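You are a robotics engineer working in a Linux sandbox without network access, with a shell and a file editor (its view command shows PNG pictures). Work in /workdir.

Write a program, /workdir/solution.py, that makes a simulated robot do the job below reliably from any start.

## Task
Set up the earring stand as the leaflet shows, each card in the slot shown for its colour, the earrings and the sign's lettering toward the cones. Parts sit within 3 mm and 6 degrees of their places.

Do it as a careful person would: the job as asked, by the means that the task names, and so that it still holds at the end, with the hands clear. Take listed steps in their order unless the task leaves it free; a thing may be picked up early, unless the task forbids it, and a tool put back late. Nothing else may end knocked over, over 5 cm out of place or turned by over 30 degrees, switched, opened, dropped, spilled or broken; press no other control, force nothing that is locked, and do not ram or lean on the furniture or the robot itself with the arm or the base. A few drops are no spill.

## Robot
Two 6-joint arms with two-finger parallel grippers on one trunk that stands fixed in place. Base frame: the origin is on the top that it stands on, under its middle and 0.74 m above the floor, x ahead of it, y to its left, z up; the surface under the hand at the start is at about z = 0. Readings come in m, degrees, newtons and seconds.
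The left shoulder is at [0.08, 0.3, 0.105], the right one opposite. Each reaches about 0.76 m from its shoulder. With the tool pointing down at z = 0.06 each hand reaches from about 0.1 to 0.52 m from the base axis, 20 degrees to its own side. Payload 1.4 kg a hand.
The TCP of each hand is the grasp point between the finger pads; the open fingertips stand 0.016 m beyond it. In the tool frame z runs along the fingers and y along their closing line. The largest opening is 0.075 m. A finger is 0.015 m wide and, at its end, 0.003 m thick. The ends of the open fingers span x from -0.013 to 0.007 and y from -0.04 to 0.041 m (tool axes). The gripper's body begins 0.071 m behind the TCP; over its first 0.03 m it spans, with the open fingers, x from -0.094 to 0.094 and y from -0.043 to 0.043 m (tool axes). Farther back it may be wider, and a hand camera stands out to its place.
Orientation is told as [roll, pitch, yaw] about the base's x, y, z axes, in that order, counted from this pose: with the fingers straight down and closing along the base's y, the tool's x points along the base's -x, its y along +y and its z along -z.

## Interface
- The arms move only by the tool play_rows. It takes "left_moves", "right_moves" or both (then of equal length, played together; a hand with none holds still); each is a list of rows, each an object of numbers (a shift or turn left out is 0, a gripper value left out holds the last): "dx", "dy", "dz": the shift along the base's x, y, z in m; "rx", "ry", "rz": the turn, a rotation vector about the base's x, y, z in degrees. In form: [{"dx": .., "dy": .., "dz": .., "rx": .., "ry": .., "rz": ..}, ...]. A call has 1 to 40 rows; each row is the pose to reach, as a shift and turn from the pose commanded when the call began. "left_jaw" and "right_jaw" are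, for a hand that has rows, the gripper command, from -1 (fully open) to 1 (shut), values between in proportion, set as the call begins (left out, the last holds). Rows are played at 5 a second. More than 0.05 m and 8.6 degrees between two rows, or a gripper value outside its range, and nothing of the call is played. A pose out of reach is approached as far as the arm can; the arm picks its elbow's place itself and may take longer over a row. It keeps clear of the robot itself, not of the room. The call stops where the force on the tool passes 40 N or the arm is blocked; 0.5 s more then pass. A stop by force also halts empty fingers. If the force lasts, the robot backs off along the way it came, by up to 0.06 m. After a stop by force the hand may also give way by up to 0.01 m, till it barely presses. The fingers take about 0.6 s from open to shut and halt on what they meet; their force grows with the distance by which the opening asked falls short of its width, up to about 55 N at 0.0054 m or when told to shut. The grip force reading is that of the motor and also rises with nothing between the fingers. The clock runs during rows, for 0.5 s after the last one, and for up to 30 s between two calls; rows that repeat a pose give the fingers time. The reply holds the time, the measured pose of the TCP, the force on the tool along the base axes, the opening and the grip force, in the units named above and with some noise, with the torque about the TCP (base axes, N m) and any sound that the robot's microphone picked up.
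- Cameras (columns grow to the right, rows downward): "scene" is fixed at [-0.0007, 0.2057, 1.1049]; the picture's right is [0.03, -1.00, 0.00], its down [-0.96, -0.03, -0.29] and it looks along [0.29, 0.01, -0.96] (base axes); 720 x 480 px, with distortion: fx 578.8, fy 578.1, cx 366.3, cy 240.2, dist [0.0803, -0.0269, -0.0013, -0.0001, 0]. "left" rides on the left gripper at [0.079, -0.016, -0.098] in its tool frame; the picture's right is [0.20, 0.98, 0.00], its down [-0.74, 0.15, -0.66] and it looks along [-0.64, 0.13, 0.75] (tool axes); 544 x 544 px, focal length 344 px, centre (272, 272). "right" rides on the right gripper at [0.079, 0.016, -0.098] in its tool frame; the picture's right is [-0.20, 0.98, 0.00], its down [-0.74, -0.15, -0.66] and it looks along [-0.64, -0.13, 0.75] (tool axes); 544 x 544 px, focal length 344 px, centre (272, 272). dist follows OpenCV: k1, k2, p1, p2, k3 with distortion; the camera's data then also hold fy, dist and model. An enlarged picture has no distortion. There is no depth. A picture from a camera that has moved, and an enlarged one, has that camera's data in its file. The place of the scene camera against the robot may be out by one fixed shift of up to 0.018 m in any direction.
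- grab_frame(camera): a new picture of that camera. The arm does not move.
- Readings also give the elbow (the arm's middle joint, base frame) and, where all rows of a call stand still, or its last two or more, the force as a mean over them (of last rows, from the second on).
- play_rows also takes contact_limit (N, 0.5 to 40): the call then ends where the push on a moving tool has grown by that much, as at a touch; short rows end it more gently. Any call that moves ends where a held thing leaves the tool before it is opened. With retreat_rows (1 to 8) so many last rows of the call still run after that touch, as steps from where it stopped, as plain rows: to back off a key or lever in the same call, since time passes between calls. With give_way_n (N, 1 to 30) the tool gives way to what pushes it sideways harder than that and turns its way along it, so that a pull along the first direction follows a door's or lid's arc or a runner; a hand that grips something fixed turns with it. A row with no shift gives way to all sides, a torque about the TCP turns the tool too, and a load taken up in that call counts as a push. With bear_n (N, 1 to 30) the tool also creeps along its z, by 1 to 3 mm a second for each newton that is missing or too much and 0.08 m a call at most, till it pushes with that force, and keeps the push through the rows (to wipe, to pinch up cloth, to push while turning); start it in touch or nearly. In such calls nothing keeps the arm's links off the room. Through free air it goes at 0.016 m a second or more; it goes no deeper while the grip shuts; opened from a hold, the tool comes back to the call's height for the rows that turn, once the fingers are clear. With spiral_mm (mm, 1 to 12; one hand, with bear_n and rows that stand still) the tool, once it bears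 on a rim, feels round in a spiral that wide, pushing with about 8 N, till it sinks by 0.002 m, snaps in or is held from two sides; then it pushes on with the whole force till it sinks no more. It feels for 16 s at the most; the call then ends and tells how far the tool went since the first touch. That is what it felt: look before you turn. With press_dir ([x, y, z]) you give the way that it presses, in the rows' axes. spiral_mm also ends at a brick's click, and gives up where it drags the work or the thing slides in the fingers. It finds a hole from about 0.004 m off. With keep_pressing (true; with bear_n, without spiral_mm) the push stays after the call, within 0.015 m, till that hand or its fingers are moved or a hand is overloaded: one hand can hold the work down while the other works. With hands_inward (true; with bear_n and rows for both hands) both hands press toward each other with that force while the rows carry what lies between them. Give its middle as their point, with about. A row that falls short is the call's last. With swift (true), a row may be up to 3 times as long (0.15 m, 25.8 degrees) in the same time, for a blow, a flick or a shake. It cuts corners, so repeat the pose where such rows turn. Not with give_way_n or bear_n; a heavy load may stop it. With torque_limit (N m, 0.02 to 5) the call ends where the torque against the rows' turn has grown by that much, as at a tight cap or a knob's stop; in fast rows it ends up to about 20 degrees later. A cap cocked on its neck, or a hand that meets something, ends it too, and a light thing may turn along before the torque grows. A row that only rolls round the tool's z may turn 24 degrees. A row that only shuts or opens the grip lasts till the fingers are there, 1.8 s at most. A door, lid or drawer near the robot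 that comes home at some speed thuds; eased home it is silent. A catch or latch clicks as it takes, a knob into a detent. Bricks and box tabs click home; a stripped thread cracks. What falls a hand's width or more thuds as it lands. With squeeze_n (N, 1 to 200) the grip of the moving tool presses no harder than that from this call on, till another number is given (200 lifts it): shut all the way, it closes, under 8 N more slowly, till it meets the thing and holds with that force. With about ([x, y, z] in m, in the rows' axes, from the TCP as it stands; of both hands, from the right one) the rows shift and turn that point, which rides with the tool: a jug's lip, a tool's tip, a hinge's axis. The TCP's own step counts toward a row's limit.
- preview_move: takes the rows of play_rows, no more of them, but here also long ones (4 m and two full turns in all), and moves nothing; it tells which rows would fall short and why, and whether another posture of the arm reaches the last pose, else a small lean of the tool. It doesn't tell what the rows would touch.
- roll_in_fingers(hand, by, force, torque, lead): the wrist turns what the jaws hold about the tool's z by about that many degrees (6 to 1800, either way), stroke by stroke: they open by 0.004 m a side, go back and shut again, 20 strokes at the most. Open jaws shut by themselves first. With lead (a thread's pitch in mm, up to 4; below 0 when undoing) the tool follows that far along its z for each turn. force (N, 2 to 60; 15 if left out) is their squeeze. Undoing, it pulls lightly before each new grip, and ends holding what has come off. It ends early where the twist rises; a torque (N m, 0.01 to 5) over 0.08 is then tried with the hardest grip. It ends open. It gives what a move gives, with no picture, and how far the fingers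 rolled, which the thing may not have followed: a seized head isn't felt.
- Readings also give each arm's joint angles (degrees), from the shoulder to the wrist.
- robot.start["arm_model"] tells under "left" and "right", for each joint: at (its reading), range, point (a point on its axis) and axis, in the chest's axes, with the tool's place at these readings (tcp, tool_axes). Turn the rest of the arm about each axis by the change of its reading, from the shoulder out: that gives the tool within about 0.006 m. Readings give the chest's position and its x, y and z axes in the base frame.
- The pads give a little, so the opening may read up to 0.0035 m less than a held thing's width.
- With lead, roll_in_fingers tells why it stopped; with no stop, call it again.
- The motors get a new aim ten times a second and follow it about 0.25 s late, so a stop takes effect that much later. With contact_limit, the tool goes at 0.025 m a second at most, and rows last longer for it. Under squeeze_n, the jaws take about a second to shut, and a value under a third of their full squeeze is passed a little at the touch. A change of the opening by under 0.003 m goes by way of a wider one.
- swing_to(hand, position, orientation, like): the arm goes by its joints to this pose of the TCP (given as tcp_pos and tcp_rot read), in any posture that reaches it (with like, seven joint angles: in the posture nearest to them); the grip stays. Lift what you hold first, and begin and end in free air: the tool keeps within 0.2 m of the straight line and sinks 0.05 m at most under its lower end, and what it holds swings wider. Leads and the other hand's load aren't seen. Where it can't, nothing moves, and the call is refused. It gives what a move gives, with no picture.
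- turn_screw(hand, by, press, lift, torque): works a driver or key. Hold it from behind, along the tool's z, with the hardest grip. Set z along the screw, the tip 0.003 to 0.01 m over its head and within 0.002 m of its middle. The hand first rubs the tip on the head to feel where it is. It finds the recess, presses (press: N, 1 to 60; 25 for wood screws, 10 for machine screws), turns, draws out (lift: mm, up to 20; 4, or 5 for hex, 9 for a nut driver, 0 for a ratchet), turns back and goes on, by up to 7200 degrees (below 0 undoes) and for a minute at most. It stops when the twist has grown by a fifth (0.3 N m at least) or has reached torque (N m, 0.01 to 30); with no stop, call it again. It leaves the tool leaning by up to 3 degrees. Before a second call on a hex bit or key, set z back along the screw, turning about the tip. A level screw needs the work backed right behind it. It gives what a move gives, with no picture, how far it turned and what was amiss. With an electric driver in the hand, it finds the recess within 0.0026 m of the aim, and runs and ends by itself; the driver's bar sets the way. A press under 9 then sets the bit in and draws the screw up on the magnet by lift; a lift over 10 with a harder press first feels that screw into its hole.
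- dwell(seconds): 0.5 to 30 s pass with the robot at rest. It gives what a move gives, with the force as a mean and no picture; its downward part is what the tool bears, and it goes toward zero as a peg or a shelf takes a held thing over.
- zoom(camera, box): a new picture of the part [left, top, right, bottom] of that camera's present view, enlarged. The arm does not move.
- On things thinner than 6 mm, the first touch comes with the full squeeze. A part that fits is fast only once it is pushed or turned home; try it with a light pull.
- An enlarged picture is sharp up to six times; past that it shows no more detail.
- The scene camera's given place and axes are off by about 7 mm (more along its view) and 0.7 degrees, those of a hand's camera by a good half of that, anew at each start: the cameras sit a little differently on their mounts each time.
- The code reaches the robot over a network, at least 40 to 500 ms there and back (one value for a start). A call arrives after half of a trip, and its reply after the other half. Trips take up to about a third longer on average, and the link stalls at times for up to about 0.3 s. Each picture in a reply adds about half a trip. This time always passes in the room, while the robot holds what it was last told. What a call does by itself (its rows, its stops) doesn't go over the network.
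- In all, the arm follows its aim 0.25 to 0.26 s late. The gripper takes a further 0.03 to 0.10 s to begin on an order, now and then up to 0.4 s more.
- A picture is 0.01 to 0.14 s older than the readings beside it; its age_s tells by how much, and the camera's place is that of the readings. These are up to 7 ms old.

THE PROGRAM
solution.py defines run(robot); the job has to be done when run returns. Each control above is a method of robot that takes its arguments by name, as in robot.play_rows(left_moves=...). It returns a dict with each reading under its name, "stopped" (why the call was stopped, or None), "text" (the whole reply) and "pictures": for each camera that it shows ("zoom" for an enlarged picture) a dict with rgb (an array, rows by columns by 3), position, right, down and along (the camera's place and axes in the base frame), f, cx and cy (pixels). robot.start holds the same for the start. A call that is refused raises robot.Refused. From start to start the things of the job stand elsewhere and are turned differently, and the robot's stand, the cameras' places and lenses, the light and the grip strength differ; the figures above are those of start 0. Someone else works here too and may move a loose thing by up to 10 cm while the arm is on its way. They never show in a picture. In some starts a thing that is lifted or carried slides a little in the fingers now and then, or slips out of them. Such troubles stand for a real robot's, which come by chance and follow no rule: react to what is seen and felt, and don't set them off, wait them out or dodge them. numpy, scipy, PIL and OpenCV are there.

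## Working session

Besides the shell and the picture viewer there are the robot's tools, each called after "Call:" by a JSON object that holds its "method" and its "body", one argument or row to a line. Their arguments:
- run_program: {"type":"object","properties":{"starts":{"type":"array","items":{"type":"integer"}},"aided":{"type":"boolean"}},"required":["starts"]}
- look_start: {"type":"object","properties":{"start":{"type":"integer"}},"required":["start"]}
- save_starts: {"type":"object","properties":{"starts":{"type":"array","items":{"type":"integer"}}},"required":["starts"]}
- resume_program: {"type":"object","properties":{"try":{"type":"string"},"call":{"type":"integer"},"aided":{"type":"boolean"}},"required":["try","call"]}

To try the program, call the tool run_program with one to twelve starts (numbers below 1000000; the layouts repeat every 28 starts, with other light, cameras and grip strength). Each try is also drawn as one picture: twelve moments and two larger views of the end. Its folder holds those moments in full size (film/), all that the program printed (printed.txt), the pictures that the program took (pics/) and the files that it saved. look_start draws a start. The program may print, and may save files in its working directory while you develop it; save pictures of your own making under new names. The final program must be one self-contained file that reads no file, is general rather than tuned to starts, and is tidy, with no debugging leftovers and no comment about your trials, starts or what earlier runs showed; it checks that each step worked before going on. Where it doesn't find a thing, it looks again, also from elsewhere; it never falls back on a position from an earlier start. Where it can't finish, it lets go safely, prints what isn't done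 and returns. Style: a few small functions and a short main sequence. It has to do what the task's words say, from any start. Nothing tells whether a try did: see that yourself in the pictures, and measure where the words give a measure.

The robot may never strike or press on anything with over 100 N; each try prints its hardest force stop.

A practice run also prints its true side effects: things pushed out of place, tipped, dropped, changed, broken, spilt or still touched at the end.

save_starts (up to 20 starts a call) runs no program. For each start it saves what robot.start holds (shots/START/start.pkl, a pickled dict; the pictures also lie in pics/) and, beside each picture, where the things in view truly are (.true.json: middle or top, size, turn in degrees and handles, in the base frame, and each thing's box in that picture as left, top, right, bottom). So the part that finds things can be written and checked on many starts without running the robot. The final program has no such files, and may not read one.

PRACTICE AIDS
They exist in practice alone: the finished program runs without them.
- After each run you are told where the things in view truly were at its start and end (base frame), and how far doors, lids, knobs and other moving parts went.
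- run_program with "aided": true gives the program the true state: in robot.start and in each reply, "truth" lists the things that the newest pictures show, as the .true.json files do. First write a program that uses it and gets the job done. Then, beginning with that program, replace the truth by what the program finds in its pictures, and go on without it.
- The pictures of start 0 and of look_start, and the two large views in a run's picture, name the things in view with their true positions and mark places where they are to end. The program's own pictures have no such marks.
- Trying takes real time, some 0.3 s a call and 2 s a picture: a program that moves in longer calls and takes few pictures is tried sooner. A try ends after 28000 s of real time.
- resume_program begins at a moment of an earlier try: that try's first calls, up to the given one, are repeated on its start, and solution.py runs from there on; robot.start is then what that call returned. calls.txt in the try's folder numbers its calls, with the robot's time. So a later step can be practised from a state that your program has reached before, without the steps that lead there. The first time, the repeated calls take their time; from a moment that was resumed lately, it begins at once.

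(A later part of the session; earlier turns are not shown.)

```bash
cd /workdir/src; cat p5_plan.py p6_bench.py
```

```text
# ---------------------------------------------------------------- planning

Grip = namedtuple("Grip", "pose width cost")
Way = namedtuple("Way", "cost path gap floor")
Step = namedtuple("Step", "arm grip meeting")
Seat = namedtuple("Seat", "pose supports", defaults=[()])
LINKS = len(LINK_SPHERES)
JOINT_REACH = np.array([0.35, 0.35, 0.3, 0.22, 0.17, 0.1]) * RAD
BERTH, OPEN, FAR = 0.014, 0.022, 0.04
BACKING = shift(z=[0, -0.015, -0.035, -0.06])
REACHES = np.cumsum(np.linspace(0.003, 0.009, 16))


def gauge(bench, arm, load=None, skip=()):
    """A function that tells for postures how far the arm, with a load of points in the tool's axes, keeps from all else."""
    things = [(thing.shape, inv(thing.pose()).astype(np.float32)) for thing in bench.placed() + [bench.fence]
              if thing.parent is not arm and thing not in (bench.table, *skip)]
    others, widths = [each[:3 if bench.other(arm) in skip else None] for each in bench.other(arm).spheres()]

    def clearance(q, opening=None):
        middles, radii = arm.spheres(q, opening, load)
        middles, radii = middles.astype(np.float32), radii.astype(np.float32)
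        gaps = (norm(middles[:, LINKS:, None] - middles[:, None, :6], axis=-1) - radii[LINKS:, None] - radii[:6]).min((1, 2))
        points, sizes = middles[:, 2:].reshape(-1, 3), np.tile(radii[2:], len(q))
        rows, owners = np.ascontiguousarray(points.T), np.arange(len(points)) // (len(radii) - 2)
        barred = [norm((q - posture) * JOINT_REACH, axis=1) / 2 - 0.005 for posture in arm.barred]
        gaps = np.minimum.reduce([2 * (gaps - 0.016), wrist_reach(q) - 0.035, *barred]).clip(None, FAR)
        for shape, back in things:
            local = back[:3, :3] @ rows + back[:3, 3:]
            outside = np.maximum(np.float32(shape.low[:, None]) - local, local - np.float32(shape.high[:, None])).max(0)
            near = np.flatnonzero((outside - sizes).reshape(len(q), len(radii) - 2) < gaps[:, None])
            if len(near):
                np.minimum.at(gaps, owners[near], shape.distance(local[:, near].T) - sizes[near])
        near = np.flatnonzero(cdist(points, others[widths > 0.02]).min(1) < 0.18)
        np.minimum.at(gaps, owners[near], (cdist(points[near], others) - widths).min(1) - sizes[near])
        return gaps

    return clearance


def lazy_route(costs, verify, patience):
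    """The cheapest chain from node 0 to node 1, where verify gives a link's true cost once it is needed."""
    verified = set()
    for _ in range(patience):
        before = dijkstra(costs, indices=0, return_predecessors=True)[1]
        if before[1] < 0:
            return None
        chain = [1]
        while chain[0]:
            chain.insert(0, before[chain[0]])
        links = [link for link in zip(chain, chain[1:]) if link not in verified]
        if not links:
            return chain
        for link in links:
            costs[link] = verify(*link)
            verified.add(link)
    return None


def straight(a, b):
    """Postures on the way between two, a few millimetres apart."""
    return np.linspace(a, b, int(norm((b - a) * JOINT_REACH) / 0.007) + 2)


def random_postures(count):
    return rng.uniform([-110, -75, 30, -70, -75, -112], [110, 60, 165, 85, 75, 112], (count, 6))


def exits(clearance, arm, q, count=40):
    """Short ways from a posture out into the open, the best first; they are made of straight moves of the tool."""
    def rank(cost, gap):
        return cost - 30 * np.minimum(gap, OPEN) - (gap > OPEN)

    gap = clearance(q[None])[0]
    ways = [Way(0, q[None], gap, min(gap - 0.001, 0.7 * gap, BERTH))]
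    for stage in range(5):
        if stage and sum(way.gap > OPEN for way in ways) > 2:
            break
        for way in sorted(ways, key=lambda way: rank(way.cost * rng.random(), way.gap) - 0.01 * stage * len(way.path) * rng.random())[:3]:
            T, moves = arm.frames(way.path[-1])[-1], rng.normal(size=(count, 6)) * rng.random((count, 1)) * [1, 1, 1, 3, 3, 3]
            share = rng.random(count)
            moves[:5], share[:5] = 0, np.linspace(0, 1, 5)
            moves[:, :3] += np.outer(share, [0, 0, 1]) - np.outer(1 - share, T[:3, 2])
            moves /= norm(moves * [1, 1, 1, 0.1, 0.1, 0.1], axis=1, keepdims=True)
            steps = (moves[:, None] * REACHES[:, None]).reshape(-1, 6)
            lines = arm.solve(shift(*T[:3, 3]) @ twist(steps) @ shift(*-T[:3, 3]) @ T)
            gaps, k = np.full(len(lines), -1.0), joint_room(lines) > min(1, joint_room(q))
            gaps[k] = clearance(lines[k])
            for line, row in zip(lines.reshape(count, -1, 6), gaps.reshape(count, -1)):
                gained = np.maximum.accumulate(row.clip(None, OPEN))
                free = np.logical_and.accumulate(row >= np.maximum(way.floor, np.minimum(gained / 2, gained - 0.0005)))
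                lengths = norm(np.diff(np.vstack([way.path[-1:], line[free]]), axis=0) * JOINT_REACH, axis=1)
                costs = way.cost + np.cumsum(lengths * hardship(row[free]))
                if free.any() and lengths.max() < 0.05:
                    ways += [Way(costs[end], np.vstack([way.path, line[:end + 1]]), row[end], max(way.floor, min(row[end] / 2, row[end] - 0.0005, OPEN / 2)))
                             for end in {np.argmin(rank(costs * weight, row[free])) for weight in (1, -0.1 * (row[free].max() < OPEN) + 0.001)}]
    return sorted(ways, key=lambda way: rank(way.cost, way.gap))[:25]


def hardship(gaps):
    return 0.06 / (np.maximum(gaps, 0) + 0.003)


def load_points(arm):
    return arm.load and apply(inv(arm.pose()) @ arm.load.pose(), arm.load.kind.filling)


def find_path(bench, arm, goal):
    """Postures from the present one to the goal that keep clear of everything, and their clearances."""
    clearance = gauge(bench, arm, load_points(arm))
    direct = straight(arm.q, goal)
    gaps = clearance(direct)
    if gaps[-1] < -0.001:
        raise NoWay("the goal is blocked")
    if gaps.min() > 0.025 or len(direct) < 14 and gaps.min() > gaps[[0, -1]].min() - 0.0007:
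        return direct, gaps
    ways = [exits(clearance, arm, q) for q in (arm.q, goal)]
    doors = ways[0] + ways[1]

    def verify(i, j):
        if i == 0 or j == 1:
            return costs[i, j]
        way = straight(nodes[i], nodes[j])
        needed = np.minimum(0.8 * room[[i, j]] + 0.2 * cdist(way * JOINT_REACH, scaled[[i, j]]), BERTH).min(1)
        for k in (slice(len(way) % 5, None, 5), slice(None))[len(way) < 12:]:
            gaps = clearance(way[k])
            if (gaps < needed[k]).any():
                away = norm(scaled - way[k][np.argmin(gaps - needed[k])] * JOINT_REACH, axis=1)
                costs[:] += 0.4 * np.exp((lengths - away - away[:, None]) / 0.012)
                return np.inf
        return lengths[i, j] * hardship(gaps).mean() + 0.01

    for count in (50, 200):
        blend = arm.q + rng.random((2 * count, 1)) * (goal - arm.q)
        blend += rng.random((2 * count, 1)) * (random_postures(2 * count) * [0, 1, 1, 1, 1, 1] + blend * [1, 0, 0, 0, 0, 0] - blend)
        raised = arm.solve(shift(z=np.linspace(0.03, 0.2, 8))[:, None] @ arm.frames(np.array([way[0][1][-1] for way in ways]))[-1])
        nodes = np.vstack([raised.reshape(-1, 6), blend, random_postures(count)])
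        nodes = nodes[joint_room(nodes) > 1]
        nodes = np.vstack([arm.q, goal, *[door[1][-1] for door in doors], nodes[clearance(nodes) > OPEN]])
        scaled, room = nodes * JOINT_REACH, clearance(nodes)
        lengths = cdist(scaled, scaled)
        costs = lengths * (1.5 + lengths) + lengths.clip(0, 0.1) * (hardship(room) + hardship(room)[:, None]) + 0.01
        costs[:2], costs[:, :2] = np.inf, np.inf
        costs[0, 2:2 + len(ways[0])] = [door[0] + 0.001 for door in ways[0]]
        costs[2 + len(ways[0]):2 + len(doors), 1] = [door[0] + 0.001 for door in ways[1]]
        chain = lazy_route(costs, verify, 6 * count)
        if chain:
            path = np.vstack([doors[chain[1] - 2][1]] + [straight(nodes[i], nodes[j])[1:] for i, j in zip(chain[1:], chain[2:-1])]
                             + [doors[chain[-2] - 2][1][-2::-1]])
            return path, clearance(path)
    raise NoWay("no free way was found")


def grips(shape, *groups):
    """All ways to hold a shape, from groups of (closing axis, width, cost, points to close on, how far the TCP stays back)."""
    turns = (rot("y", np.arange(0, 360, 15))[:, None] @ rot("z", [0, 180]) @ DOWN).reshape(-1, 4, 4)
    hand, found = hand_spheres(1), []
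    for axes, width, cost, points, back in groups:
        spheres = apply(BACKING, hand[:, :3] + hand[:, 4:] * [0, (width + 3) * MM, 0])
        for point in np.array(points) * MM:
            poses = shift(*point) @ axes @ turns @ shift(z=-back * MM)
            for stage in spheres:
                gaps = shape.distance(apply(poses, stage).reshape(-1, 3)).reshape(-1, len(hand)) - hand[:, 3]
                poses = poses[gaps.min(1) > MM]
            found += [(pose, width * MM, cost + 8 * norm(point - shape.middle)) for pose in poses]
    return Grip(*map(np.array, zip(*found)))


def shallow(part, grip):
    """Which grips hold by the very fingertips; these are set on the ground to take a flat thing up."""
    return part.shape.distance(grip.pose[..., :3, 3].reshape(-1, 3)) > 0.012


def pose_costs(bench, arm, part, grip, poses, rise):
    """How awkward it is to hold the part at these poses by these grips and to raise it from there."""
    tools = poses @ grip.pose
    q = arm.solve(np.array([tools, shift(z=rise) @ tools, tools @ shift(z=-0.04)]))
    room = np.minimum(joint_room(q), np.nan_to_num(q[..., 2]) - 22)
    costs = np.where(room[:2].min(0) > 2, np.clip(12 - room[:2].min(0), 0, None) / 4 + (room[2] < 2), np.inf)
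    clearance = gauge(bench, arm, skip=(part, bench.other(arm)))
    for which, weight in ((0, 1), (1, 0.5), (2, 0.5)):
        k = np.flatnonzero(np.isfinite(costs) & (room[which] > 0))
        if len(k):
            gaps = clearance(q[which, k], grip.width[k] + 0.008)
            if not which:
                shut = clearance(q[0, k], grip.width[k])
                gaps = np.minimum(gaps, shut - 0.0015 * (shut < gaps - 0.0005))
            costs[k] += weight * np.clip(0.014 - gaps, 0, None) / 0.006
            costs[k[gaps < 0.0015]] += 3 if which == 2 else np.inf
    return costs


def sight_costs(arm, part, grip):
    """How badly the hand's own camera sees the part's mating points with these grips."""
    points = apply(inv(grip.pose @ arm.camera.pivot), part.kind.mates)
    slopes = points[..., :2] / np.maximum(points[..., 2:], 1e-3)
    return 1.5 * ((abs(slopes) > 0.72).any(-1) | (slopes[..., 1] > 0.25)).mean(-1)


def seat_costs(bench, arm, part, grip, seats):
    """For each grip the cost of its best way into one of the seats, and the seat and the part's pose in it."""
    best, choice = np.full(len(grip.pose), np.inf), [None] * len(grip.pose)
    for seat in seats:
        for turn, extra in part.kind.turns:
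            k = np.flatnonzero(best > extra)
            costs = extra + pose_costs(bench, arm, part, pick(grip, k), bench.plinth.pose() @ seat.pose @ turn, part.kind.rise)
            for i, cost in zip(k, costs):
                if cost < best[i]:
                    best[i], choice[i] = cost, (seat, turn)
    slant = 1 + grip.pose[:, 2, 2]
    return best + 2 * slant + 20 * shallow(part, grip) + sight_costs(arm, part, grip), choice


def failure_costs(arm, part, grip):
    """A cost for grips like those that have gone wrong before."""
    return sum(8 * np.exp(-norm(change(pose, grip.pose) / [0.03, 0.03, 0.03, 0.7, 0.7, 0.7], axis=1))
               for hand, pose in part.failures if hand is arm)


def pick(grip, which):
    return Grip(*[column[which] for column in grip])


def hands_gap(giver, held, taker, wanted, every=1):
    """The gap between a hand that holds a part and one that comes for it, for each pair of grips."""
    a = apply(held.pose, giver.hand_points(held.width + 0.008))[..., ::every, :]
    b = apply(wanted.pose, taker.hand_points(wanted.width + 0.008))[..., ::every, :]
    radii = giver.hand[::every, 3, None] + taker.hand[::every, 3]
    return np.array([(cdist(b.reshape(-1, 3), one).reshape(len(b), -1, len(one)) - radii.T).min((1, 2)) for one in a])


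def meeting(bench, part, giver, held, wanted):
    """A posture in which the giver can pass the part to the other hand's grip, and its cost."""
    taker = bench.other(giver)
    leaving, coming = [Grip(grip.pose @ BACKING, np.full(len(BACKING), grip.width + 0.008), 0) for grip in (held, wanted)]
    gaps = hands_gap(giver, leaving, taker, coming)
    if min(gaps[0].min(), gaps[:, 0].min()) < 0.005:
        return None, np.inf
    own, tools = giver.offers
    tools = tools @ inv(held.pose) @ wanted.pose
    k = np.flatnonzero(joint_room(joint_angles(taker.side, tools)) > 5)
    own, tools = own[k], tools[k]
    other, back = taker.solve(tools), taker.solve(tools @ shift(z=-0.045))
    room = np.minimum.reduce([joint_room(own), joint_room(other), joint_room(back), np.nan_to_num(other[:, 2]) - 25])
    for i in [i for i in np.argsort(-room)[:12] if room[i] > 5]:
        load = apply(inv(held.pose), part.kind.filling)
        skip = part, giver, taker
        (a, ra), (b, rb) = giver.spheres(own[i], held.width), taker.spheres(other[i], wanted.width)
        between = cdist(a, b) - ra[:, None] - rb
        gap = min(between[:LINKS].min(), between[:, :LINKS].min(), (cdist(apply(giver.frames(own[i])[-1], load), b) - rb)[:, :LINKS].min(),
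                  gauge(bench, giver, load, skip)(own[[i]], held.width)[0],
                  gauge(bench, taker, None, skip)(np.array([other[i], back[i]]), wanted.width + 0.02).min())
        if gap > 0.02:
            return own[i], max(15 - room[i], 0) / 10 + max(0.02 - between.min(), 0) / 0.02
    return None, np.inf


def distances(bench, points, *skip):
    """How far each point is from the nearest thing."""
    return np.min([thing.shape.distance(apply(inv(thing.pose()), points.reshape(-1, 3)))
                   for thing in bench.placed() if thing not in skip], axis=0).reshape(points.shape[:-1])


def plan_slides(bench, part):
    """Level shifts that nothing bars, and their costs: it is good to end in the open and in easy reach."""
    points = apply(part.pose(), rng.choice(part.shape.grid, 60))
    moves = apply(rot("z", np.arange(0, 360, 15)), box(np.arange(0, 0.085, 0.01), [0], [0]))
    gaps = distances(bench, points + moves[..., None, :] + [0, 0, 0.004], part).min(2)
    moves = moves[:, 2:][np.logical_and.accumulate(gaps > min(0, gaps[0, 0]) - 0.001, axis=1)[:, 2:]]
    room = distances(bench, points + moves[:, None] + [0, 0, 0.02], part, bench.table).min(1).clip(0, 0.08)
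    reach = norm(abs(part.middle() + moves)[:, :2] - [0.06, 0.3], axis=1)
    return moves, 2 * (abs(reach - 0.3) - 0.07).clip(0, None) - room - 0.2 * norm(moves, axis=1) + 0.02 * rng.random(len(moves))


def plan_drag(bench, part, arm, count=30000):
    """A pose in which the shut fingers touch the top of a part, a shift by which they can draw it, and the cost."""
    moves, costs = plan_slides(bench, part)
    eye, back = part.middle() + [0, 0, 50], inv(part.pose())
    rays = apply(part.pose(), part.shape.middle + 0.85 * (rng.choice(part.shape.grid, count) - part.shape.middle)) - eye
    tops = eye + part.shape.cast(apply(back, eye[None])[0], rays @ back[:3, :3].T)[0].clip(0, 2)[:, None] * rays
    heading, slant, roll = rng.uniform(0, (360, 80, 360), (count, 3)).T
    poses = shift(*tops.T) @ rot("z", heading) @ rot("y", slant) @ rot("z", roll) @ DOWN @ shift(z=-0.017)
    which = rng.integers(len(moves), size=count)
    moves, costs = moves[which], costs[which] + slant / 2000
    q = arm.solve(np.array([shift(*(share * moves + [0, 0, 0.007]).T) @ poses for share in (0, 0.5, 1)]))
    k = np.flatnonzero(joint_room(q).min(0) > 4)[:3000]
    for postures, skip in zip(q, ([], [part], [part])):
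        k = k[gauge(bench, arm, skip=[*skip, bench.other(arm)])(postures[k], 0) > 0.003] if len(k) else k
    return min(((costs[i], arm, poses[i], moves[i]) for i in k), key=lambda plan: plan[0], default=(np.inf,) * 4)


def spare_seats(bench, part, count=8):
    """Free, level places on the table or a board where the part could stand for a while."""
    low, high = part.shape.low, part.shape.high
    poses = shift(*rng.uniform((0.12, -0.4), (0.45, 0.55), (600, 2)).T, rng.choice([0, 0.009], 600)) @ rot("z", rng.uniform(0, 360, 600))
    poses = poses[distances(bench, apply(poses, box(*np.c_[low, high][:2], [-0.003])), part).max(1) < 0]
    around = box(*[np.arange(a - 0.02, b + 0.025, 0.008) for a, b in zip(low[:2], high)], [0.004])
    return [Seat(inv(bench.plinth.pose()) @ pose) for pose in poses[distances(bench, apply(poses, around), part).min(1) > 0][:count]]


def promising_grips(bench, arm, part, seats):
    """A choice of grips for one hand, the costs to begin and to end with each, and how it ends."""
    def best(count, *costs):
        return np.unique([np.argsort(cost + 3 * rng.random(len(cost)))[:count] for cost in costs])

    grip = part.kind.grips
    if part.parent is arm:
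        grip = Grip(*map(np.concatenate, zip(grip, pick(Grip(inv(part.pose()) @ arm.pose(), np.array(arm.width), np.array(0)), None))))
    start = np.full(len(grip.pose), np.inf)
    if part.parent is arm:
        start[-1] = 0
    elif part.parent not in bench.arms:
        start = pose_costs(bench, arm, part, grip, part.pose(), part.kind.rise) + grip.cost + failure_costs(arm, part, grip)
    k = best(3000 // len(part.kind.turns), start, grip.cost)
    grip, start = pick(grip, k), start[k]
    end, choices = seat_costs(bench, arm, part, grip, seats)
    grip, end = grip._replace(cost=grip.cost + failure_costs(arm, part, grip)), end + failure_costs(arm, part, grip)
    k = np.union1d(best(50, start, end + grip.cost, grip.cost), np.argmin(start + end))
    return pick(grip, k), start[k], end[k], [choices[i] for i in k]


def plan_route(bench, part, seats):
    """The grips by which the part gets into a seat, or first to a spare one; that seat with the part's turn; the cost."""
    def verify(i, j):
        if min(i, j) < 2 or max(i, j) >= len(steps):
            return costs[i, j]
        meetings[i, j], extra = meeting(bench, part, steps[i][0], steps[i][1], steps[j][1])
        return costs[i, j] + extra - 1

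    nodes, starts, ends, choices = zip(*[promising_grips(bench, arm, part, seats) for arm in bench.arms])
    steps = [None, None] + [(arm, pick(grip, i)) for arm, grip in zip(bench.arms, nodes) for i in range(len(grip.pose))]
    costs, hands = np.full((len(steps) + 8,) * 2, np.inf), np.split(np.arange(2, len(steps)), [len(starts[0])])
    costs[0, np.concatenate(hands)], costs[np.concatenate(hands), 1] = np.concatenate(starts) + 0.01, np.concatenate(ends) + 0.01
    endings, meetings = {(i, 1): choice for i, choice in enumerate(sum(choices, []), 2)}, {}
    if (costs[0] + costs[:, 1]).min() > 8:
        passing = np.where(hands_gap(bench.arms[0], nodes[0], bench.arms[1], nodes[1], 4) > 0.008, 7.0, np.inf)
        costs[np.ix_(*hands)], costs[np.ix_(*hands[::-1])] = passing + nodes[1].cost, passing.T + nodes[0].cost
        for j, spare in enumerate(spare_seats(bench, part) if part.kind.stands else [], len(steps)):
            for arm, grip, k in zip(bench.arms, nodes, hands):
                costs[k, j], ways = seat_costs(bench, arm, part, grip, [spare])
                costs[j, k] = 7 + grip.cost + pose_costs(bench, arm, part, grip, bench.plinth.pose() @ spare.pose, part.kind.rise)
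                endings.update({(i, j): way for i, way in zip(k, ways)})
    chain = lazy_route(costs, verify, 600)
    if not chain:
        return None, None, np.inf
    links = list(zip(chain, chain[1:]))
    last = [link in endings for link in links].index(True)
    return [Step(*steps[j], meetings.get((i, j))) for i, j in links[:last]], endings[links[last]], sum(costs[link] for link in links)

# ---------------------------------------------------------------- the bench

Marks = namedtuple("Marks", "facing on off flips")


class Kind:
    """What all parts of a sort have in common: their grips, how they go into a seat, and how they may lie after a fall."""

    def __init__(self, shape, holds, mates, depth, turns, play, falls, marks=None, rub=(1.5, 4, 1.5, 6), tip=0, stands=False):
        self.filling, self.grips, self.falls, self.marks = shape.filling(0.014), grips(shape, *holds), falls, marks
        self.mates, self.depth, self.rise = np.array(mates) * MM, depth * MM, (depth + 5) * MM
        self.turns, self.play, self.rub, self.tip, self.stands = turns, np.array(play), rub, tip, stands


def flips(height, *turns):
    return [shift(z=height * MM) @ turn @ shift(z=-height * MM) for turn in (EYE, *turns)]


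def lying(*ways):
    """How a part may lie after a fall, from pairs of a height and a turn: level, or askew on other things."""
    return [Guess(shift(z=height * MM) @ turn, spread) for height, turn in ways for spread in ((4, 4, 1, 2, 2, 5), ASKEW)]


FIXTURES = Shape((None, [lathe([(60, 0), (60, 60), (32, 110)]), np.vstack([lathe([(24, 100)]), lathe([(35, 700)], -240)])]
                  + [box((15, 105), span(y, 204), (0, 14)) for y in (-300, 300)]))
FLAT = Guess(EYE, (8, 8, 0.05, 0.02, 0.02, 3))
RAIL_RESTS = [Guess(EYE, (5, 5, 3, 1.5, 1.5, 2))]
CONE_RESTS = [Guess(EYE, (4, 4, 2, 0.3, 0.3, 0)), Guess(shift(z=0.016) @ rot("x", 104), (4, 4, 2, 3, 3, 8))]
ALONG_X, ALONG_Y, ALONG_Z = rot("z", 90), EYE, rot("x", 90)
HALF_TURNS, LENGTHWISE = [rot(axis, 180) for axis in "xyz"], range(-100, 101, 20)


def side_kind():
    points = [(0, 48, h) for h in (152, 130, 108)] + [(0, 52, 85), (0, 52, 55), (0, 52, 25), (0, 30, 78), (0, 10, 70),
                                                      (0, -6, 78), (0, -6, 52), (0, -38, 24), (0, -54, 26), (0, 0, -6)]
    holds = [(ALONG_X, 6, 0, points, 0), (ALONG_Z, 40, 30, [(0, -56, 20)], 15.5),
             *[(ALONG_Y, 25.7, cost, box([0], [48.2], (102, 125, 150)), back) for back, cost in ((7, 15), (15.5, 25))]]
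    return Kind(SIDE, holds, [(0, -47.5, -15), (0, 42.5, -15)], 15, [(EYE, 0)], (0.4, 0.7, 0.3, 0.3, 1, 0.4),
                lying((3, rot("y", 90)), (3, rot("y", -90))), rub=(4, 6, 8), tip=5)


def rail_kind():
    holds = [(ALONG_Y, 22, 0, box(LENGTHWISE, [0], (21, 5)), 0), (ALONG_Z, 26, 2, box(LENGTHWISE, (-8, 8), [13]), 0),
             *[(rot("x", skew), 27, 15, box(LENGTHWISE, [-skew / 7], [25]), 3) for skew in (-20, 20)]]
    slots = np.add.outer(CARD_X, (-15, 0, 15)).ravel()
    marks = Marks((0, 0, 1), box(slots, [0], [26]), box(slots, (-7, 7), [26]), flips(13, *rot("x", [90, 180, 270])))
    return Kind(RAIL, holds, box(SIDE_X, [0], [0]), 15, [(EYE, 0), (rot("z", 180), 0)], (0.8, 0.6, 0.5, 1, 0.2, 0.3),
                lying((0, EYE), (11, rot("x", 90)), (26, rot("x", 180))), marks, stands=True)


def card_kind():
    holds = [(ALONG_Y, 1.5, 0, np.vstack([box((-16, 0, 16), [0], (62, 2)), box((-22, 22), [0], (57, 9))]), 0),
             *[(ALONG_X, 48, cost, box([0], [0], (20, 40, 56)), back) for back, cost in ((0, 4), (11, 4), (17.5, 25))],
             *[(ALONG_Z, 64, cost, [(0, 0, 32)], back) for back, cost in ((11, 5), (17.5, 27))]]
    marks = Marks((0, -1, 0), box((-12.2, -7.8, 7.8, 12.2), [-4.5], (24, 25.5, 27)), box((-20, 0, 20), [-1], range(20, 45, 4)), flips(32, *HALF_TURNS))
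    return Kind(CARDS["red"], holds, box((-24, 24), [0], [0]), 12, [(EYE, 0), (rot("x", 4), 1), (rot("x", -4), 1)],
                (1, 0.7, 0.5, 4, 0.4, 1), lying((0.8, rot("x", -90)), (8, rot("x", 90))), marks)


def sign_kind():
    holds = [(ALONG_Y, 4, 0, box(range(-120, 121, 20), [0], (40, 8)), 0),
             *[(ALONG_Z, 48, cost, box(LENGTHWISE, [0], [24]), back) for back, cost in ((0, 4), (11, 4), (16.3, 25))]]
    marks = Marks((0, -1, 0), *[box(range(-80, 81, 4), [-2], heights) for heights in ((35, 37), (11, 13))], flips(24, *HALF_TURNS))
    return Kind(SIGN, holds, box(SIDE_X, [0], [0]), 20, [(EYE, 0)], (0.8, 0.5, 0.5, 2, 0.2, 0.3), lying((2, rot("x", -90))), marks)


def cone_kind():
    holds = [(rot("z", angle), width, cost, [(0, 0, h)], back) for angle in range(0, 180, 10)
             for h, back, width, cost in ((11, 6, 28, 0), (11, 10, 28, 0.5), (9, 12.5, 28, 2), (17, 12.5, 28, 2), (28, 12, 23, 4))]
    return Kind(CONE, holds, [(0, 0, 0)], 14, [(rot("z", angle), 0) for angle in range(0, 360, 20)],
                (1, 1, 0.3, 0.5, 0.5, 0), CONE_RESTS, stands=True)


class Bench:
    """The robot and the things before it."""

    def __init__(self, robot):
        self.robot, self.belief, self.things = robot, Belief(), []
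        self.arms = [Arm(self.belief, name, robot.start) for name in ("left", "right")]
        for arm in self.arms:
            q = random_postures(120000)
            tools = joint_frames(arm.side, q)[-1]
            near = (abs(tools[:, :3, 3] - [0.3, 0, 0.27]) < [0.15, 0.16, 0.15]).all(1)
            arm.offers = q[near], tools[near]
        self.overview = robot.start["pictures"]["scene"]
        self.camera = Thing(self.belief, "scene").put(None, camera_pose(self.overview), (9, 9, 13, 0.7, 0.7, 0.7))
        self.fence = Thing(self.belief, "fence").put(None, EYE, np.zeros(6))
        self.table = self.add("table", TABLE).put(None, EYE, np.zeros(6))
        self.add("fixtures", FIXTURES).put(None, EYE, np.zeros(6))
        self.plinth = self.add("plinth", PLINTH, [FLAT])
        self.card_board, self.part_board, self.leaflet = [
            self.add(name, shape, [FLAT], headings=(-130, -50))
            for name, shape in (("card board", CARD_BOARD), ("part board", PART_BOARD), ("leaflet", LEAFLET))]
        self.sides = [self.add("side", SIDE, [], kind) for kind in [side_kind()] * 2]
        self.rails = [self.add("rail", RAIL, RAIL_RESTS, kind) for kind in [rail_kind()] * 2]
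        self.cones = [self.add("cone", CONE, CONE_RESTS, kind) for kind in [cone_kind()] * 2]
        self.sign, kind = self.add("sign", SIGN, [], sign_kind()), card_kind()
        self.cards = {colour: self.add(colour + " card", shape, [], kind) for colour, shape in CARDS.items()}
        self.parts = [thing for thing in self.things if thing.kind]
        self.stock_racks()

    def add(self, name, shape, rests=(), kind=None, headings=(-360, 360)):
        thing = Thing(self.belief, name, shape)
        thing.rests, thing.kind, thing.headings = rests, kind, headings
        thing.seat, thing.slots, thing.failures, thing.trusted, thing.fallen = None, [], [], False, False
        self.things.append(thing)
        return thing

    def stock_racks(self):
        """Expects the parts in the slots of the boards' racks."""
        for side, x in zip(self.sides, (-0.075, 0.069)):
            side.put(self.part_board, shift(x, 0.109, 0.027) @ rot("z", 90), (0.5, 2.5, 0.4, 0.3, 1.5, 0.5))
        self.sign.put(self.part_board, shift(0, 0.039, 0.009), (1.5, 0.7, 0.3, 2, 0.2, 0.5))
        for card, place in zip(self.cards.values(), box(CARD_X, (-5, 75), [12]) * MM):
            card.put(self.card_board, shift(*place), (1, 1, 0.3, 4, 0.3, 1))

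    def placed(self):
        return [thing for thing in self.things if thing.found()]

    def other(self, arm):
        return self.arms[arm is self.arms[0]]
```

```bash
cd /workdir/src; cat p7_act.py p3_world.py
```

```text
# ---------------------------------------------------------------- moving

def lose_load(arm):
    part = arm.load
    arm.load, part.last, part.pivot, part.parent = None, part.middle(), None, None


def play(bench, arm, poses, **options):
    """Sends the tool through these poses, given as the motors would read them."""
    while poses:
        rows = change(arm.aim, np.array(poses[:40])) / [1, 1, 1, RAD, RAD, RAD]
        rows = rows[np.logical_and.accumulate(norm(rows[:, 3:], axis=1) < 150)]
        moves = [dict(zip(("dx", "dy", "dz", "rx", "ry", "rz"), map(float, row))) for row in rows]
        try:
            reply = bench.robot.play_rows(**{arm.name + "_moves": moves}, **options)
        except bench.robot.Refused as refusal:
            raise Trouble(f"a move was refused: {refusal}")
        for each in bench.arms:
            each.read(reply)
        arm.aim, poses = poses[len(rows) - 1], poses[len(rows):]
        short = "out of reach" in reply["text"]
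        if short or reply["stopped"]:
            arm.aim = arm.reading
            arm.barred += [arm.q] * short
            if arm.load and arm.load.parent is arm and "left the tool" in (reply["stopped"] or ""):
                lose_load(arm)
            raise Trouble(f"the {arm.name} arm was stopped: {reply['stopped'] or 'out of reach'}")


def drive(bench, arm, postures, touching=False):
    """Goes through postures, leading each joint by as much as its friction has been found to hold it back."""
    lean, commands = np.zeros(6), []
    if joint_room(postures).min() < -1.5:
        raise Trouble("the goal is out of reach")
    for before, posture in zip([arm.q, *postures], postures):
        lean = np.clip(lean + (posture - before) / 0.12, -1, 1)
        commands.append(posture + arm.bias + arm.friction * lean)
    poses = list(joint_frames(arm.side, np.array(commands))[-1])
    play(bench, arm, line(arm.aim, poses[0], 0.04) + poses[1:])
    if not touching and arm.q[2] < 140:
        short = np.clip(postures[-1] - arm.q, -0.7, 0.7)
        arm.bias += 0.3 * short
        arm.friction = np.clip(arm.friction + 0.1 * short * lean, 0.05, 0.8)


def set_jaws(bench, arm, opening, **options):
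    play(bench, arm, [arm.aim], **{arm.name + "_jaw": float(np.clip(1 - 2 * opening / FULL_OPENING, -1, 1))}, **options)


def follow(bench, arm, path, gaps):
    """Goes along a path of postures, slowly at its ends and where it is narrow."""
    lengths = norm(np.diff(path, axis=0) * JOINT_REACH, axis=1) + 1e-6
    run = np.cumsum(lengths)
    stride = np.clip(np.r_[0.008, gaps[1:-1], 0.008], 0.006, 0.04)[1:]
    stride = (stride + 0.35 * abs(run[:, None] - run)).min(1).clip(None, 0.01 + 0.5 * run)
    tools = joint_frames(arm.side, path)[-1]
    steps = change(tools[:-1], tools[1:])
    effort = np.maximum.reduce([lengths / stride, norm(steps[:, :3], axis=1) / 0.04, norm(steps[:, 3:], axis=1) / (7 * RAD)])
    clock = np.r_[0, np.cumsum(effort)]
    ticks = np.linspace(0, clock[-1], int(clock[-1]) + 2)[1:]
    drive(bench, arm, np.transpose([np.interp(ticks, clock, joint) for joint in path.T]))


def line(A, B, stride):
    step = change(A, B)
    count = int(max(norm(step[:3]) / stride, norm(step[3:]) / min(5 * stride, 8 * RAD))) + 1
    return [changed(A, step * (i + 1) / count) for i in range(count)]


def travel(bench, arm, goal, short=0.0):
    """Goes to a posture by a free way, or stops that much short of it."""
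    if joint_room(goal) < 0:
        raise NoWay("the goal is out of reach")
    path, gaps = find_path(bench, arm, goal)
    k = norm((path - goal) * JOINT_REACH, axis=1) >= short
    count = np.flatnonzero(k)[-1] + 1 if k.any() else 0
    if count > 1:
        follow(bench, arm, path[:count], gaps[:count])


def glide(bench, arm, T, touching=False):
    """Moves the tool slowly and straight to pose T."""
    drive(bench, arm, arm.solve(np.array(line(arm.pose(), T, 0.006))), touching)


def off_by(A, B, points):
    return apply(A, points) - apply(B, points)


def settle(bench, arm, T, points, within, tries=4):
    """Corrects until these points of the tool are within so much of where pose T has them."""
    for _ in range(tries):
        error = norm(off_by(arm.pose(), T, points) * [1, 1, 0.4], axis=1).max()
        if error < within:
            break
        glide(bench, arm, T)
    return norm(off_by(arm.pose(), T, points), axis=1).max()


def step_back(bench, arm):
    """Takes the hand a little way from what it is near."""
    clearance = gauge(bench, arm, load_points(arm))
    path = exits(clearance, arm, arm.q)[0].path
    if len(path) > 1:
        follow(bench, arm, path, clearance(path))


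def park(bench, arm, points=None, goal=None):
    """Folds the arm up: so that the scene camera sees these points, or else far from the stand and the other arm's goal."""
    q = np.array([[arm.side * heading, *fold, 0, 0] for heading in range(-60, 91, 15)
                  for fold in ((-70, 150, 20), (-25, 85, 70), (0, 60, 70))], float)
    middles, radii = arm.spheres(q)
    costs = abs(q[:, 0]) / 2000 + (q[:, 1] + 70) / 450 - 0.15 * (norm(q - arm.q, axis=1) < 10)
    costs -= 20 * gauge(bench, arm, load_points(arm), bench.arms[:2 * (points is None)])(q)
    if points is None:
        other = bench.other(arm)
        others, widths = other.spheres(np.array([other.q, other.q if goal is None else goal]))
        gaps = np.array([(cdist(each[2:], others.reshape(-1, 3)) - radii[2:, None] - np.tile(widths, 2)).min() for each in middles])
        costs += 50 * (0.06 - gaps).clip(0, None) + (q[:, 0] * arm.side < -30)
        costs -= norm(middles[:, LINKS, :2] - bench.plinth.pose()[:2, 3], axis=1).clip(0, 0.5)
    else:
        costs += [2 * behind(bench.camera.pose()[:3, 3], each, radii + 0.01, points).mean() for each in middles]
    for posture in q[np.argsort(costs)[:3]]:
        try:
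            return travel(bench, arm, posture) if norm(posture - arm.q) > 10 else None
        except NoWay:
            continue

# ---------------------------------------------------------------- what is known

class Belief:
    """The small errors of all poses, with their covariance."""

    def __init__(self):
        self.x, self.cov = np.zeros(0), np.zeros((0, 0))

    def add(self, spread):
        self.x = np.r_[self.x, np.zeros(len(spread))]
        self.cov = block_diag(self.cov, np.diag(np.square(spread)))
        return slice(len(self.x) - len(spread), len(self.x))

    def fade(self, block, keep, spread):
        """Keeps a share of what is known about a block, and adds new doubt to it."""
        self.x[block] *= keep
        self.cov[block] *= keep
        self.cov[:, block] *= keep
        self.cov[block, block] += np.diag(np.square(spread))

    def saved(self):
        return self.x.copy(), self.cov.copy()

    def root(self):
        values, vectors = np.linalg.eigh(self.cov)
        return (vectors * np.sqrt(abs(values)))[:, values > 1e-12]


class Thing:
    """Something whose pose is known, more or less, against a parent: another thing, an arm or the room."""

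    def __init__(self, belief, name, shape=None):
        self.belief, self.name, self.shape = belief, name, shape
        self.block = belief.add(np.zeros(6))
        self.parent = self.pivot = self.rest = None
        self.eyes = []

    def put(self, parent, pivot, spread, rest=EYE):
        """Its pose becomes parent, pivot, an error of that spread, rest."""
        self.parent, self.pivot, self.rest, self.eyes = parent, pivot, rest, []
        self.belief.fade(self.block, 0, spread * UNITS)
        return self

    def doubt(self, spread):
        self.belief.fade(self.block, 1, spread * UNITS)

    def found(self):
        return self.pivot is not None and (not isinstance(self.parent, Thing) or self.parent.found())

    def middle(self):
        return apply(self.pose(), self.shape.middle[None])[0]

    def frame(self):
        return (self.parent.pose() if self.parent else EYE) @ self.pivot

    def pose(self):
        return self.frame() @ twist(self.belief.x[self.block]) @ self.rest

    def motion(self):
        """How the thing moves in the room with each of the belief's errors."""
        M = self.parent.motion() if self.parent else np.zeros((6, len(self.belief.x)))
        M[:, self.block] += adjoint(self.frame() @ shift(*self.belief.x[self.block][:3]))
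        return M


DOWN = np.diag([-1.0, 1, -1, 1])
UPPER_ARM, FOREARM, WRIST, TOOL = 0.264, 0.2523, 0.074, shift(0.044, 0, 0.1662)
JOINT_AXES = (2, 1, 1, 1, 0, 2)
JOINT_LOW, JOINT_HIGH = np.array([-148, -88, 2, -88, -88, -118]), np.array([148, 118, 175, 88, 88, 118])
MASSES = ((1, (0, 0, 0.13), 1.3), (2, (0.13, 0, 0), 0.9), (3, (0, 0, -0.04), 0.7), (5, (0, 0, -0.07), 0.9))
USUAL_SAG, PLAY, FULL_OPENING = np.array([0, 0.1, 0.1, 0.5, 0.6, 0.3]), 0.1, 0.075
BLADE = ((15.3, -5, 6.2, 2.5), (-13, -27.1, 7.1, 7), (-51, -54.4, 8.3, 21.5))


def finger_shape(sign):
    cuts = [box((back, front), (0, sign * thick), [z]) for z, back, front, thick in BLADE]
    return Shape((BLACK, [np.vstack(cuts[:2]), np.vstack(cuts[1:])]),
                 (None, [box((-97, 10), (-sign * 4, sign * 27), (-46, -88)), box((-97, 10), (0, -sign * 42), (-55, -88))]))


def hand_spheres(side):
    """Rows of x, y, z, radius and the share of the opening by which each moves, in the tool's axes."""
    blade = ((14.5, -7, 3), (10, -11, 3.6), (5, -16, 4.2), (-1, -21, 5), (-8, -27, 6), (-16, -34, 8.5),
             (-25, -45, 12.5), (-36, -60, 17), (-48, -90, 23), (-60, -96, 25))
    fingers = [(x, sign * t / 2, z, t / 2, sign * 500) for sign in (1, -1) for z, back, t in blade
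               for x in np.linspace(back + t / 2, 7 - t / 2, int((7 - back - t) / max(t, 9)) + 2)]
    body = [(x, y, -78, 15, 0) for x in np.linspace(-83, -4, 4) for y in np.linspace(-32, 32, 4)]
    camera = [(88, -16 * side, -107, 22, 0)] + [(x, -side * (x + 44) / 8, x / 9 - 121, 9, 0) for x in range(-5, 75, 13)]
    motor = [(-80, 0, -98, 19, 0)] + [(-44, 0, z, 34, 0) for z in (-105, -135, -166)]
    return np.array(fingers + body + camera + motor) * MM


LINK_SPHERES = ((0, (-20, 0, -60), 52), (0, (0, 0, 0), 55), (1, (0, 0, 70), 40), (1, (0, 0, 125), 40),
                (1, (0, 0, 185), 42), (2, (0, 0, 0), 58), (2, (55, 0, 25), 52), (2, (110, 0, 14), 40),
                (2, (160, 0, 9), 40), (2, (210, 0, 4), 40), (3, (0, 0, 0), 48), (3, (45, 0, -45), 38), (3, (60, 0, -74), 38))


def joint_frames(side, q):
    """The frames after each of the six joints of an ideal arm, and that of its tool."""
    steps = (shift(0.06, 0.3 * side, 0.105) @ rot("z", q[..., 0]), shift(0.02) @ rot("y", q[..., 1]),
             shift(z=UPPER_ARM) @ rot("y", q[..., 2] - 103.76), shift(FOREARM) @ rot("y", q[..., 3] - 76.24),
             shift(z=-WRIST) @ rot("x", q[..., 4]), rot("z", q[..., 5]), DOWN @ TOOL)
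    frames = [steps[0]]
    for step in steps[1:]:
        frames.append(frames[-1] @ step)
    return frames


def joint_angles(side, T):
    """The joint angles of an ideal arm for tool poses T; NaN where it can't reach."""
    wrist = (T @ inv(TOOL))[..., :3, 3] - [0.06, 0.3 * side, 0.105]
    heading = np.arctan2(wrist[..., 1], wrist[..., 0]) / RAD
    M = rot("z", -heading) @ T @ DOWN
    pitch = np.arctan2(M[..., 0, 2], M[..., 2, 2])
    out = np.hypot(wrist[..., 0], wrist[..., 1]) - 0.02 + WRIST * np.sin(pitch)
    up = wrist[..., 2] + WRIST * np.cos(pitch)
    cos = (out ** 2 + up ** 2 - UPPER_ARM ** 2 - FOREARM ** 2) / (2 * UPPER_ARM * FOREARM)
    bend = np.arccos(np.where(abs(cos) <= 1, cos, np.nan))
    shoulder = (np.arctan2(out, up) - np.arctan2(FOREARM * np.sin(bend), UPPER_ARM + FOREARM * np.cos(bend))) / RAD
    elbow = bend / RAD + 13.76
    return np.stack([heading, shoulder, elbow, pitch / RAD + 180 - shoulder - elbow,
                     -np.arcsin(np.clip(M[..., 1, 2], -1, 1)) / RAD, np.arctan2(M[..., 1, 0], M[..., 1, 1]) / RAD], -1)


def joint_room(q):
    """How many degrees each posture keeps from the joints' ends."""
    return np.nan_to_num(np.minimum(q - JOINT_LOW, JOINT_HIGH - q).min(-1), nan=-99)


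def wrist_reach(q):
    """How far the wrist stands out from the first joint's axis; near that axis the arm can't follow a pose."""
    upper, fore, hand = np.moveaxis(np.cumsum(q[..., 1:4], -1) * RAD, -1, 0)
    return 0.02 + UPPER_ARM * np.sin(upper) + FOREARM * np.sin(fore - 13.76 * RAD) + WRIST * np.sin(hand)


def weight_torques(side, q):
    frames = joint_frames(side, q)
    torques = np.zeros(q.shape)
    for link, place, mass in MASSES:
        point = (frames[link] @ np.r_[place, 1])[..., :3]
        for joint, F in enumerate(frames[:link + 1]):
            lever, axis = point - F[..., :3, 3], F[..., :3, JOINT_AXES[joint]]
            torques[..., joint] += 9.81 * mass * (lever[..., 0] * axis[..., 1] - lever[..., 1] * axis[..., 0])
    return torques


def camera_pose(picture):
    T = shift(*picture["position"])
    T[:3, :3] = Rotation.from_matrix(np.transpose([picture[k] for k in ("right", "down", "along")])).as_matrix()
    return T


class Arm:
    """An arm as its motors read it (q), and what is known of the errors of these readings."""

    def __init__(self, belief, name, start):
        self.belief, self.name, self.side = belief, name, 1 if name == "left" else -1
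        self.base = Thing(belief, name).put(None, shift(0.06, 0.3 * self.side, 0), (7, 7, 4, 0.7, 0.7, 0.7),
                                            shift(-0.06, -0.3 * self.side, 0))
        self.zero = belief.add(np.array([1, 1, 1.5, 2, 2, 2]) * RAD)
        self.sag = belief.add(np.array([0, 0.1, 0.1, 0.4, 0.4, 0.4]) * RAD)
        self.play = belief.add(np.full(6, 0.1 * RAD))
        self.wander = belief.add(np.full(6, 0.1 * RAD))
        self.fingers = [Thing(belief, "finger", finger_shape(sign)).put(self, EYE, np.zeros(6)) for sign in (1, -1)]
        self.hand = hand_spheres(self.side)
        self.q, self.slack, self.load, self.width = None, np.zeros(6), None, 0
        self.friction, self.bias, self.barred = np.array([0.2, 0.25, 0.25, 0.2, 0.2, 0.1]), np.zeros(6), []
        self.read(start)
        self.aim = self.reading
        self.camera = Thing(belief, name).put(self, inv(self.reading) @ camera_pose(start["pictures"][name]),
                                              (2.5, 3, 5, 0.3, 0.3, 0.3))

    def read(self, reply):
        roll, pitch, yaw = reply[self.name + "_tcp_rot"]
        self.reading = shift(*reply[self.name + "_tcp_pos"]) @ rot("z", yaw) @ rot("y", pitch) @ rot("x", roll) @ DOWN
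        self.opening = reply[self.name + "_opening"]
        for sign, finger in zip((1, -1), self.fingers):
            finger.pivot = shift(y=sign * self.opening / 2)
        q = joint_angles(self.side, self.reading)
        moved = q - (q if self.q is None else self.q)
        keep = np.exp(-norm(moved) / 25)
        self.belief.fade(self.wander, keep, np.full(6, 0.1 * RAD * np.sqrt(1 - keep ** 2)))
        self.q, self.slack = q, np.clip(self.slack + moved / PLAY, -1, 1)
        self.torques, self.memo = weight_torques(self.side, q), (None, None)

    def errors(self, torques):
        """By how many degrees the joints truly lie off their readings."""
        x = self.belief.x / RAD
        return x[self.zero] + (USUAL_SAG + x[self.sag]) * torques + x[self.play] * self.slack + x[self.wander]

    def frames(self, q=None):
        """The true frames of joints and tool at readings q, or now."""
        if q is not None:
            return list(self.base.pose() @ joint_frames(self.side, q + self.errors(weight_torques(self.side, q))))
        if self.memo[0] != self.belief.x.tobytes():
            self.memo = self.belief.x.tobytes(), self.frames(self.q)
        return self.memo[1]

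    def pose(self):
        return self.frames()[-1]

    def solve(self, T):
        """The readings at which the tool truly is at poses T."""
        q = joint_angles(self.side, inv(self.base.pose()) @ T)
        return q - self.errors(weight_torques(self.side, q - self.errors(self.torques)))

    def motion(self):
        M = self.base.motion()
        turns = np.transpose([adjoint(F)[:, 3 + axis] for F, axis in zip(self.frames(), JOINT_AXES)])
        M[:, self.zero] = M[:, self.wander] = turns
        M[:, self.sag], M[:, self.play] = turns * self.torques, turns * self.slack
        return M

    def hand_points(self, opening):
        return self.hand[:, :3] + np.multiply.outer(opening, self.hand[:, 4:] * [0, 1, 0])

    def spheres(self, q=None, opening=None, load=None):
        """Middles and radii of spheres that cover the links, the hand and a load of points in the tool's axes."""
        frames, load = self.frames(q), np.zeros((0, 3)) if load is None else load
        middles = [apply(frames[link], np.array([place]) * MM) for link, place, _ in LINK_SPHERES]
        middles += [apply(frames[-1], points) for points in (self.hand_points(self.opening if opening is None else opening), load)]
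        return np.concatenate(middles, -2), np.r_[[radius * MM for *_, radius in LINK_SPHERES], self.hand[:, 3], np.zeros(len(load))]
```

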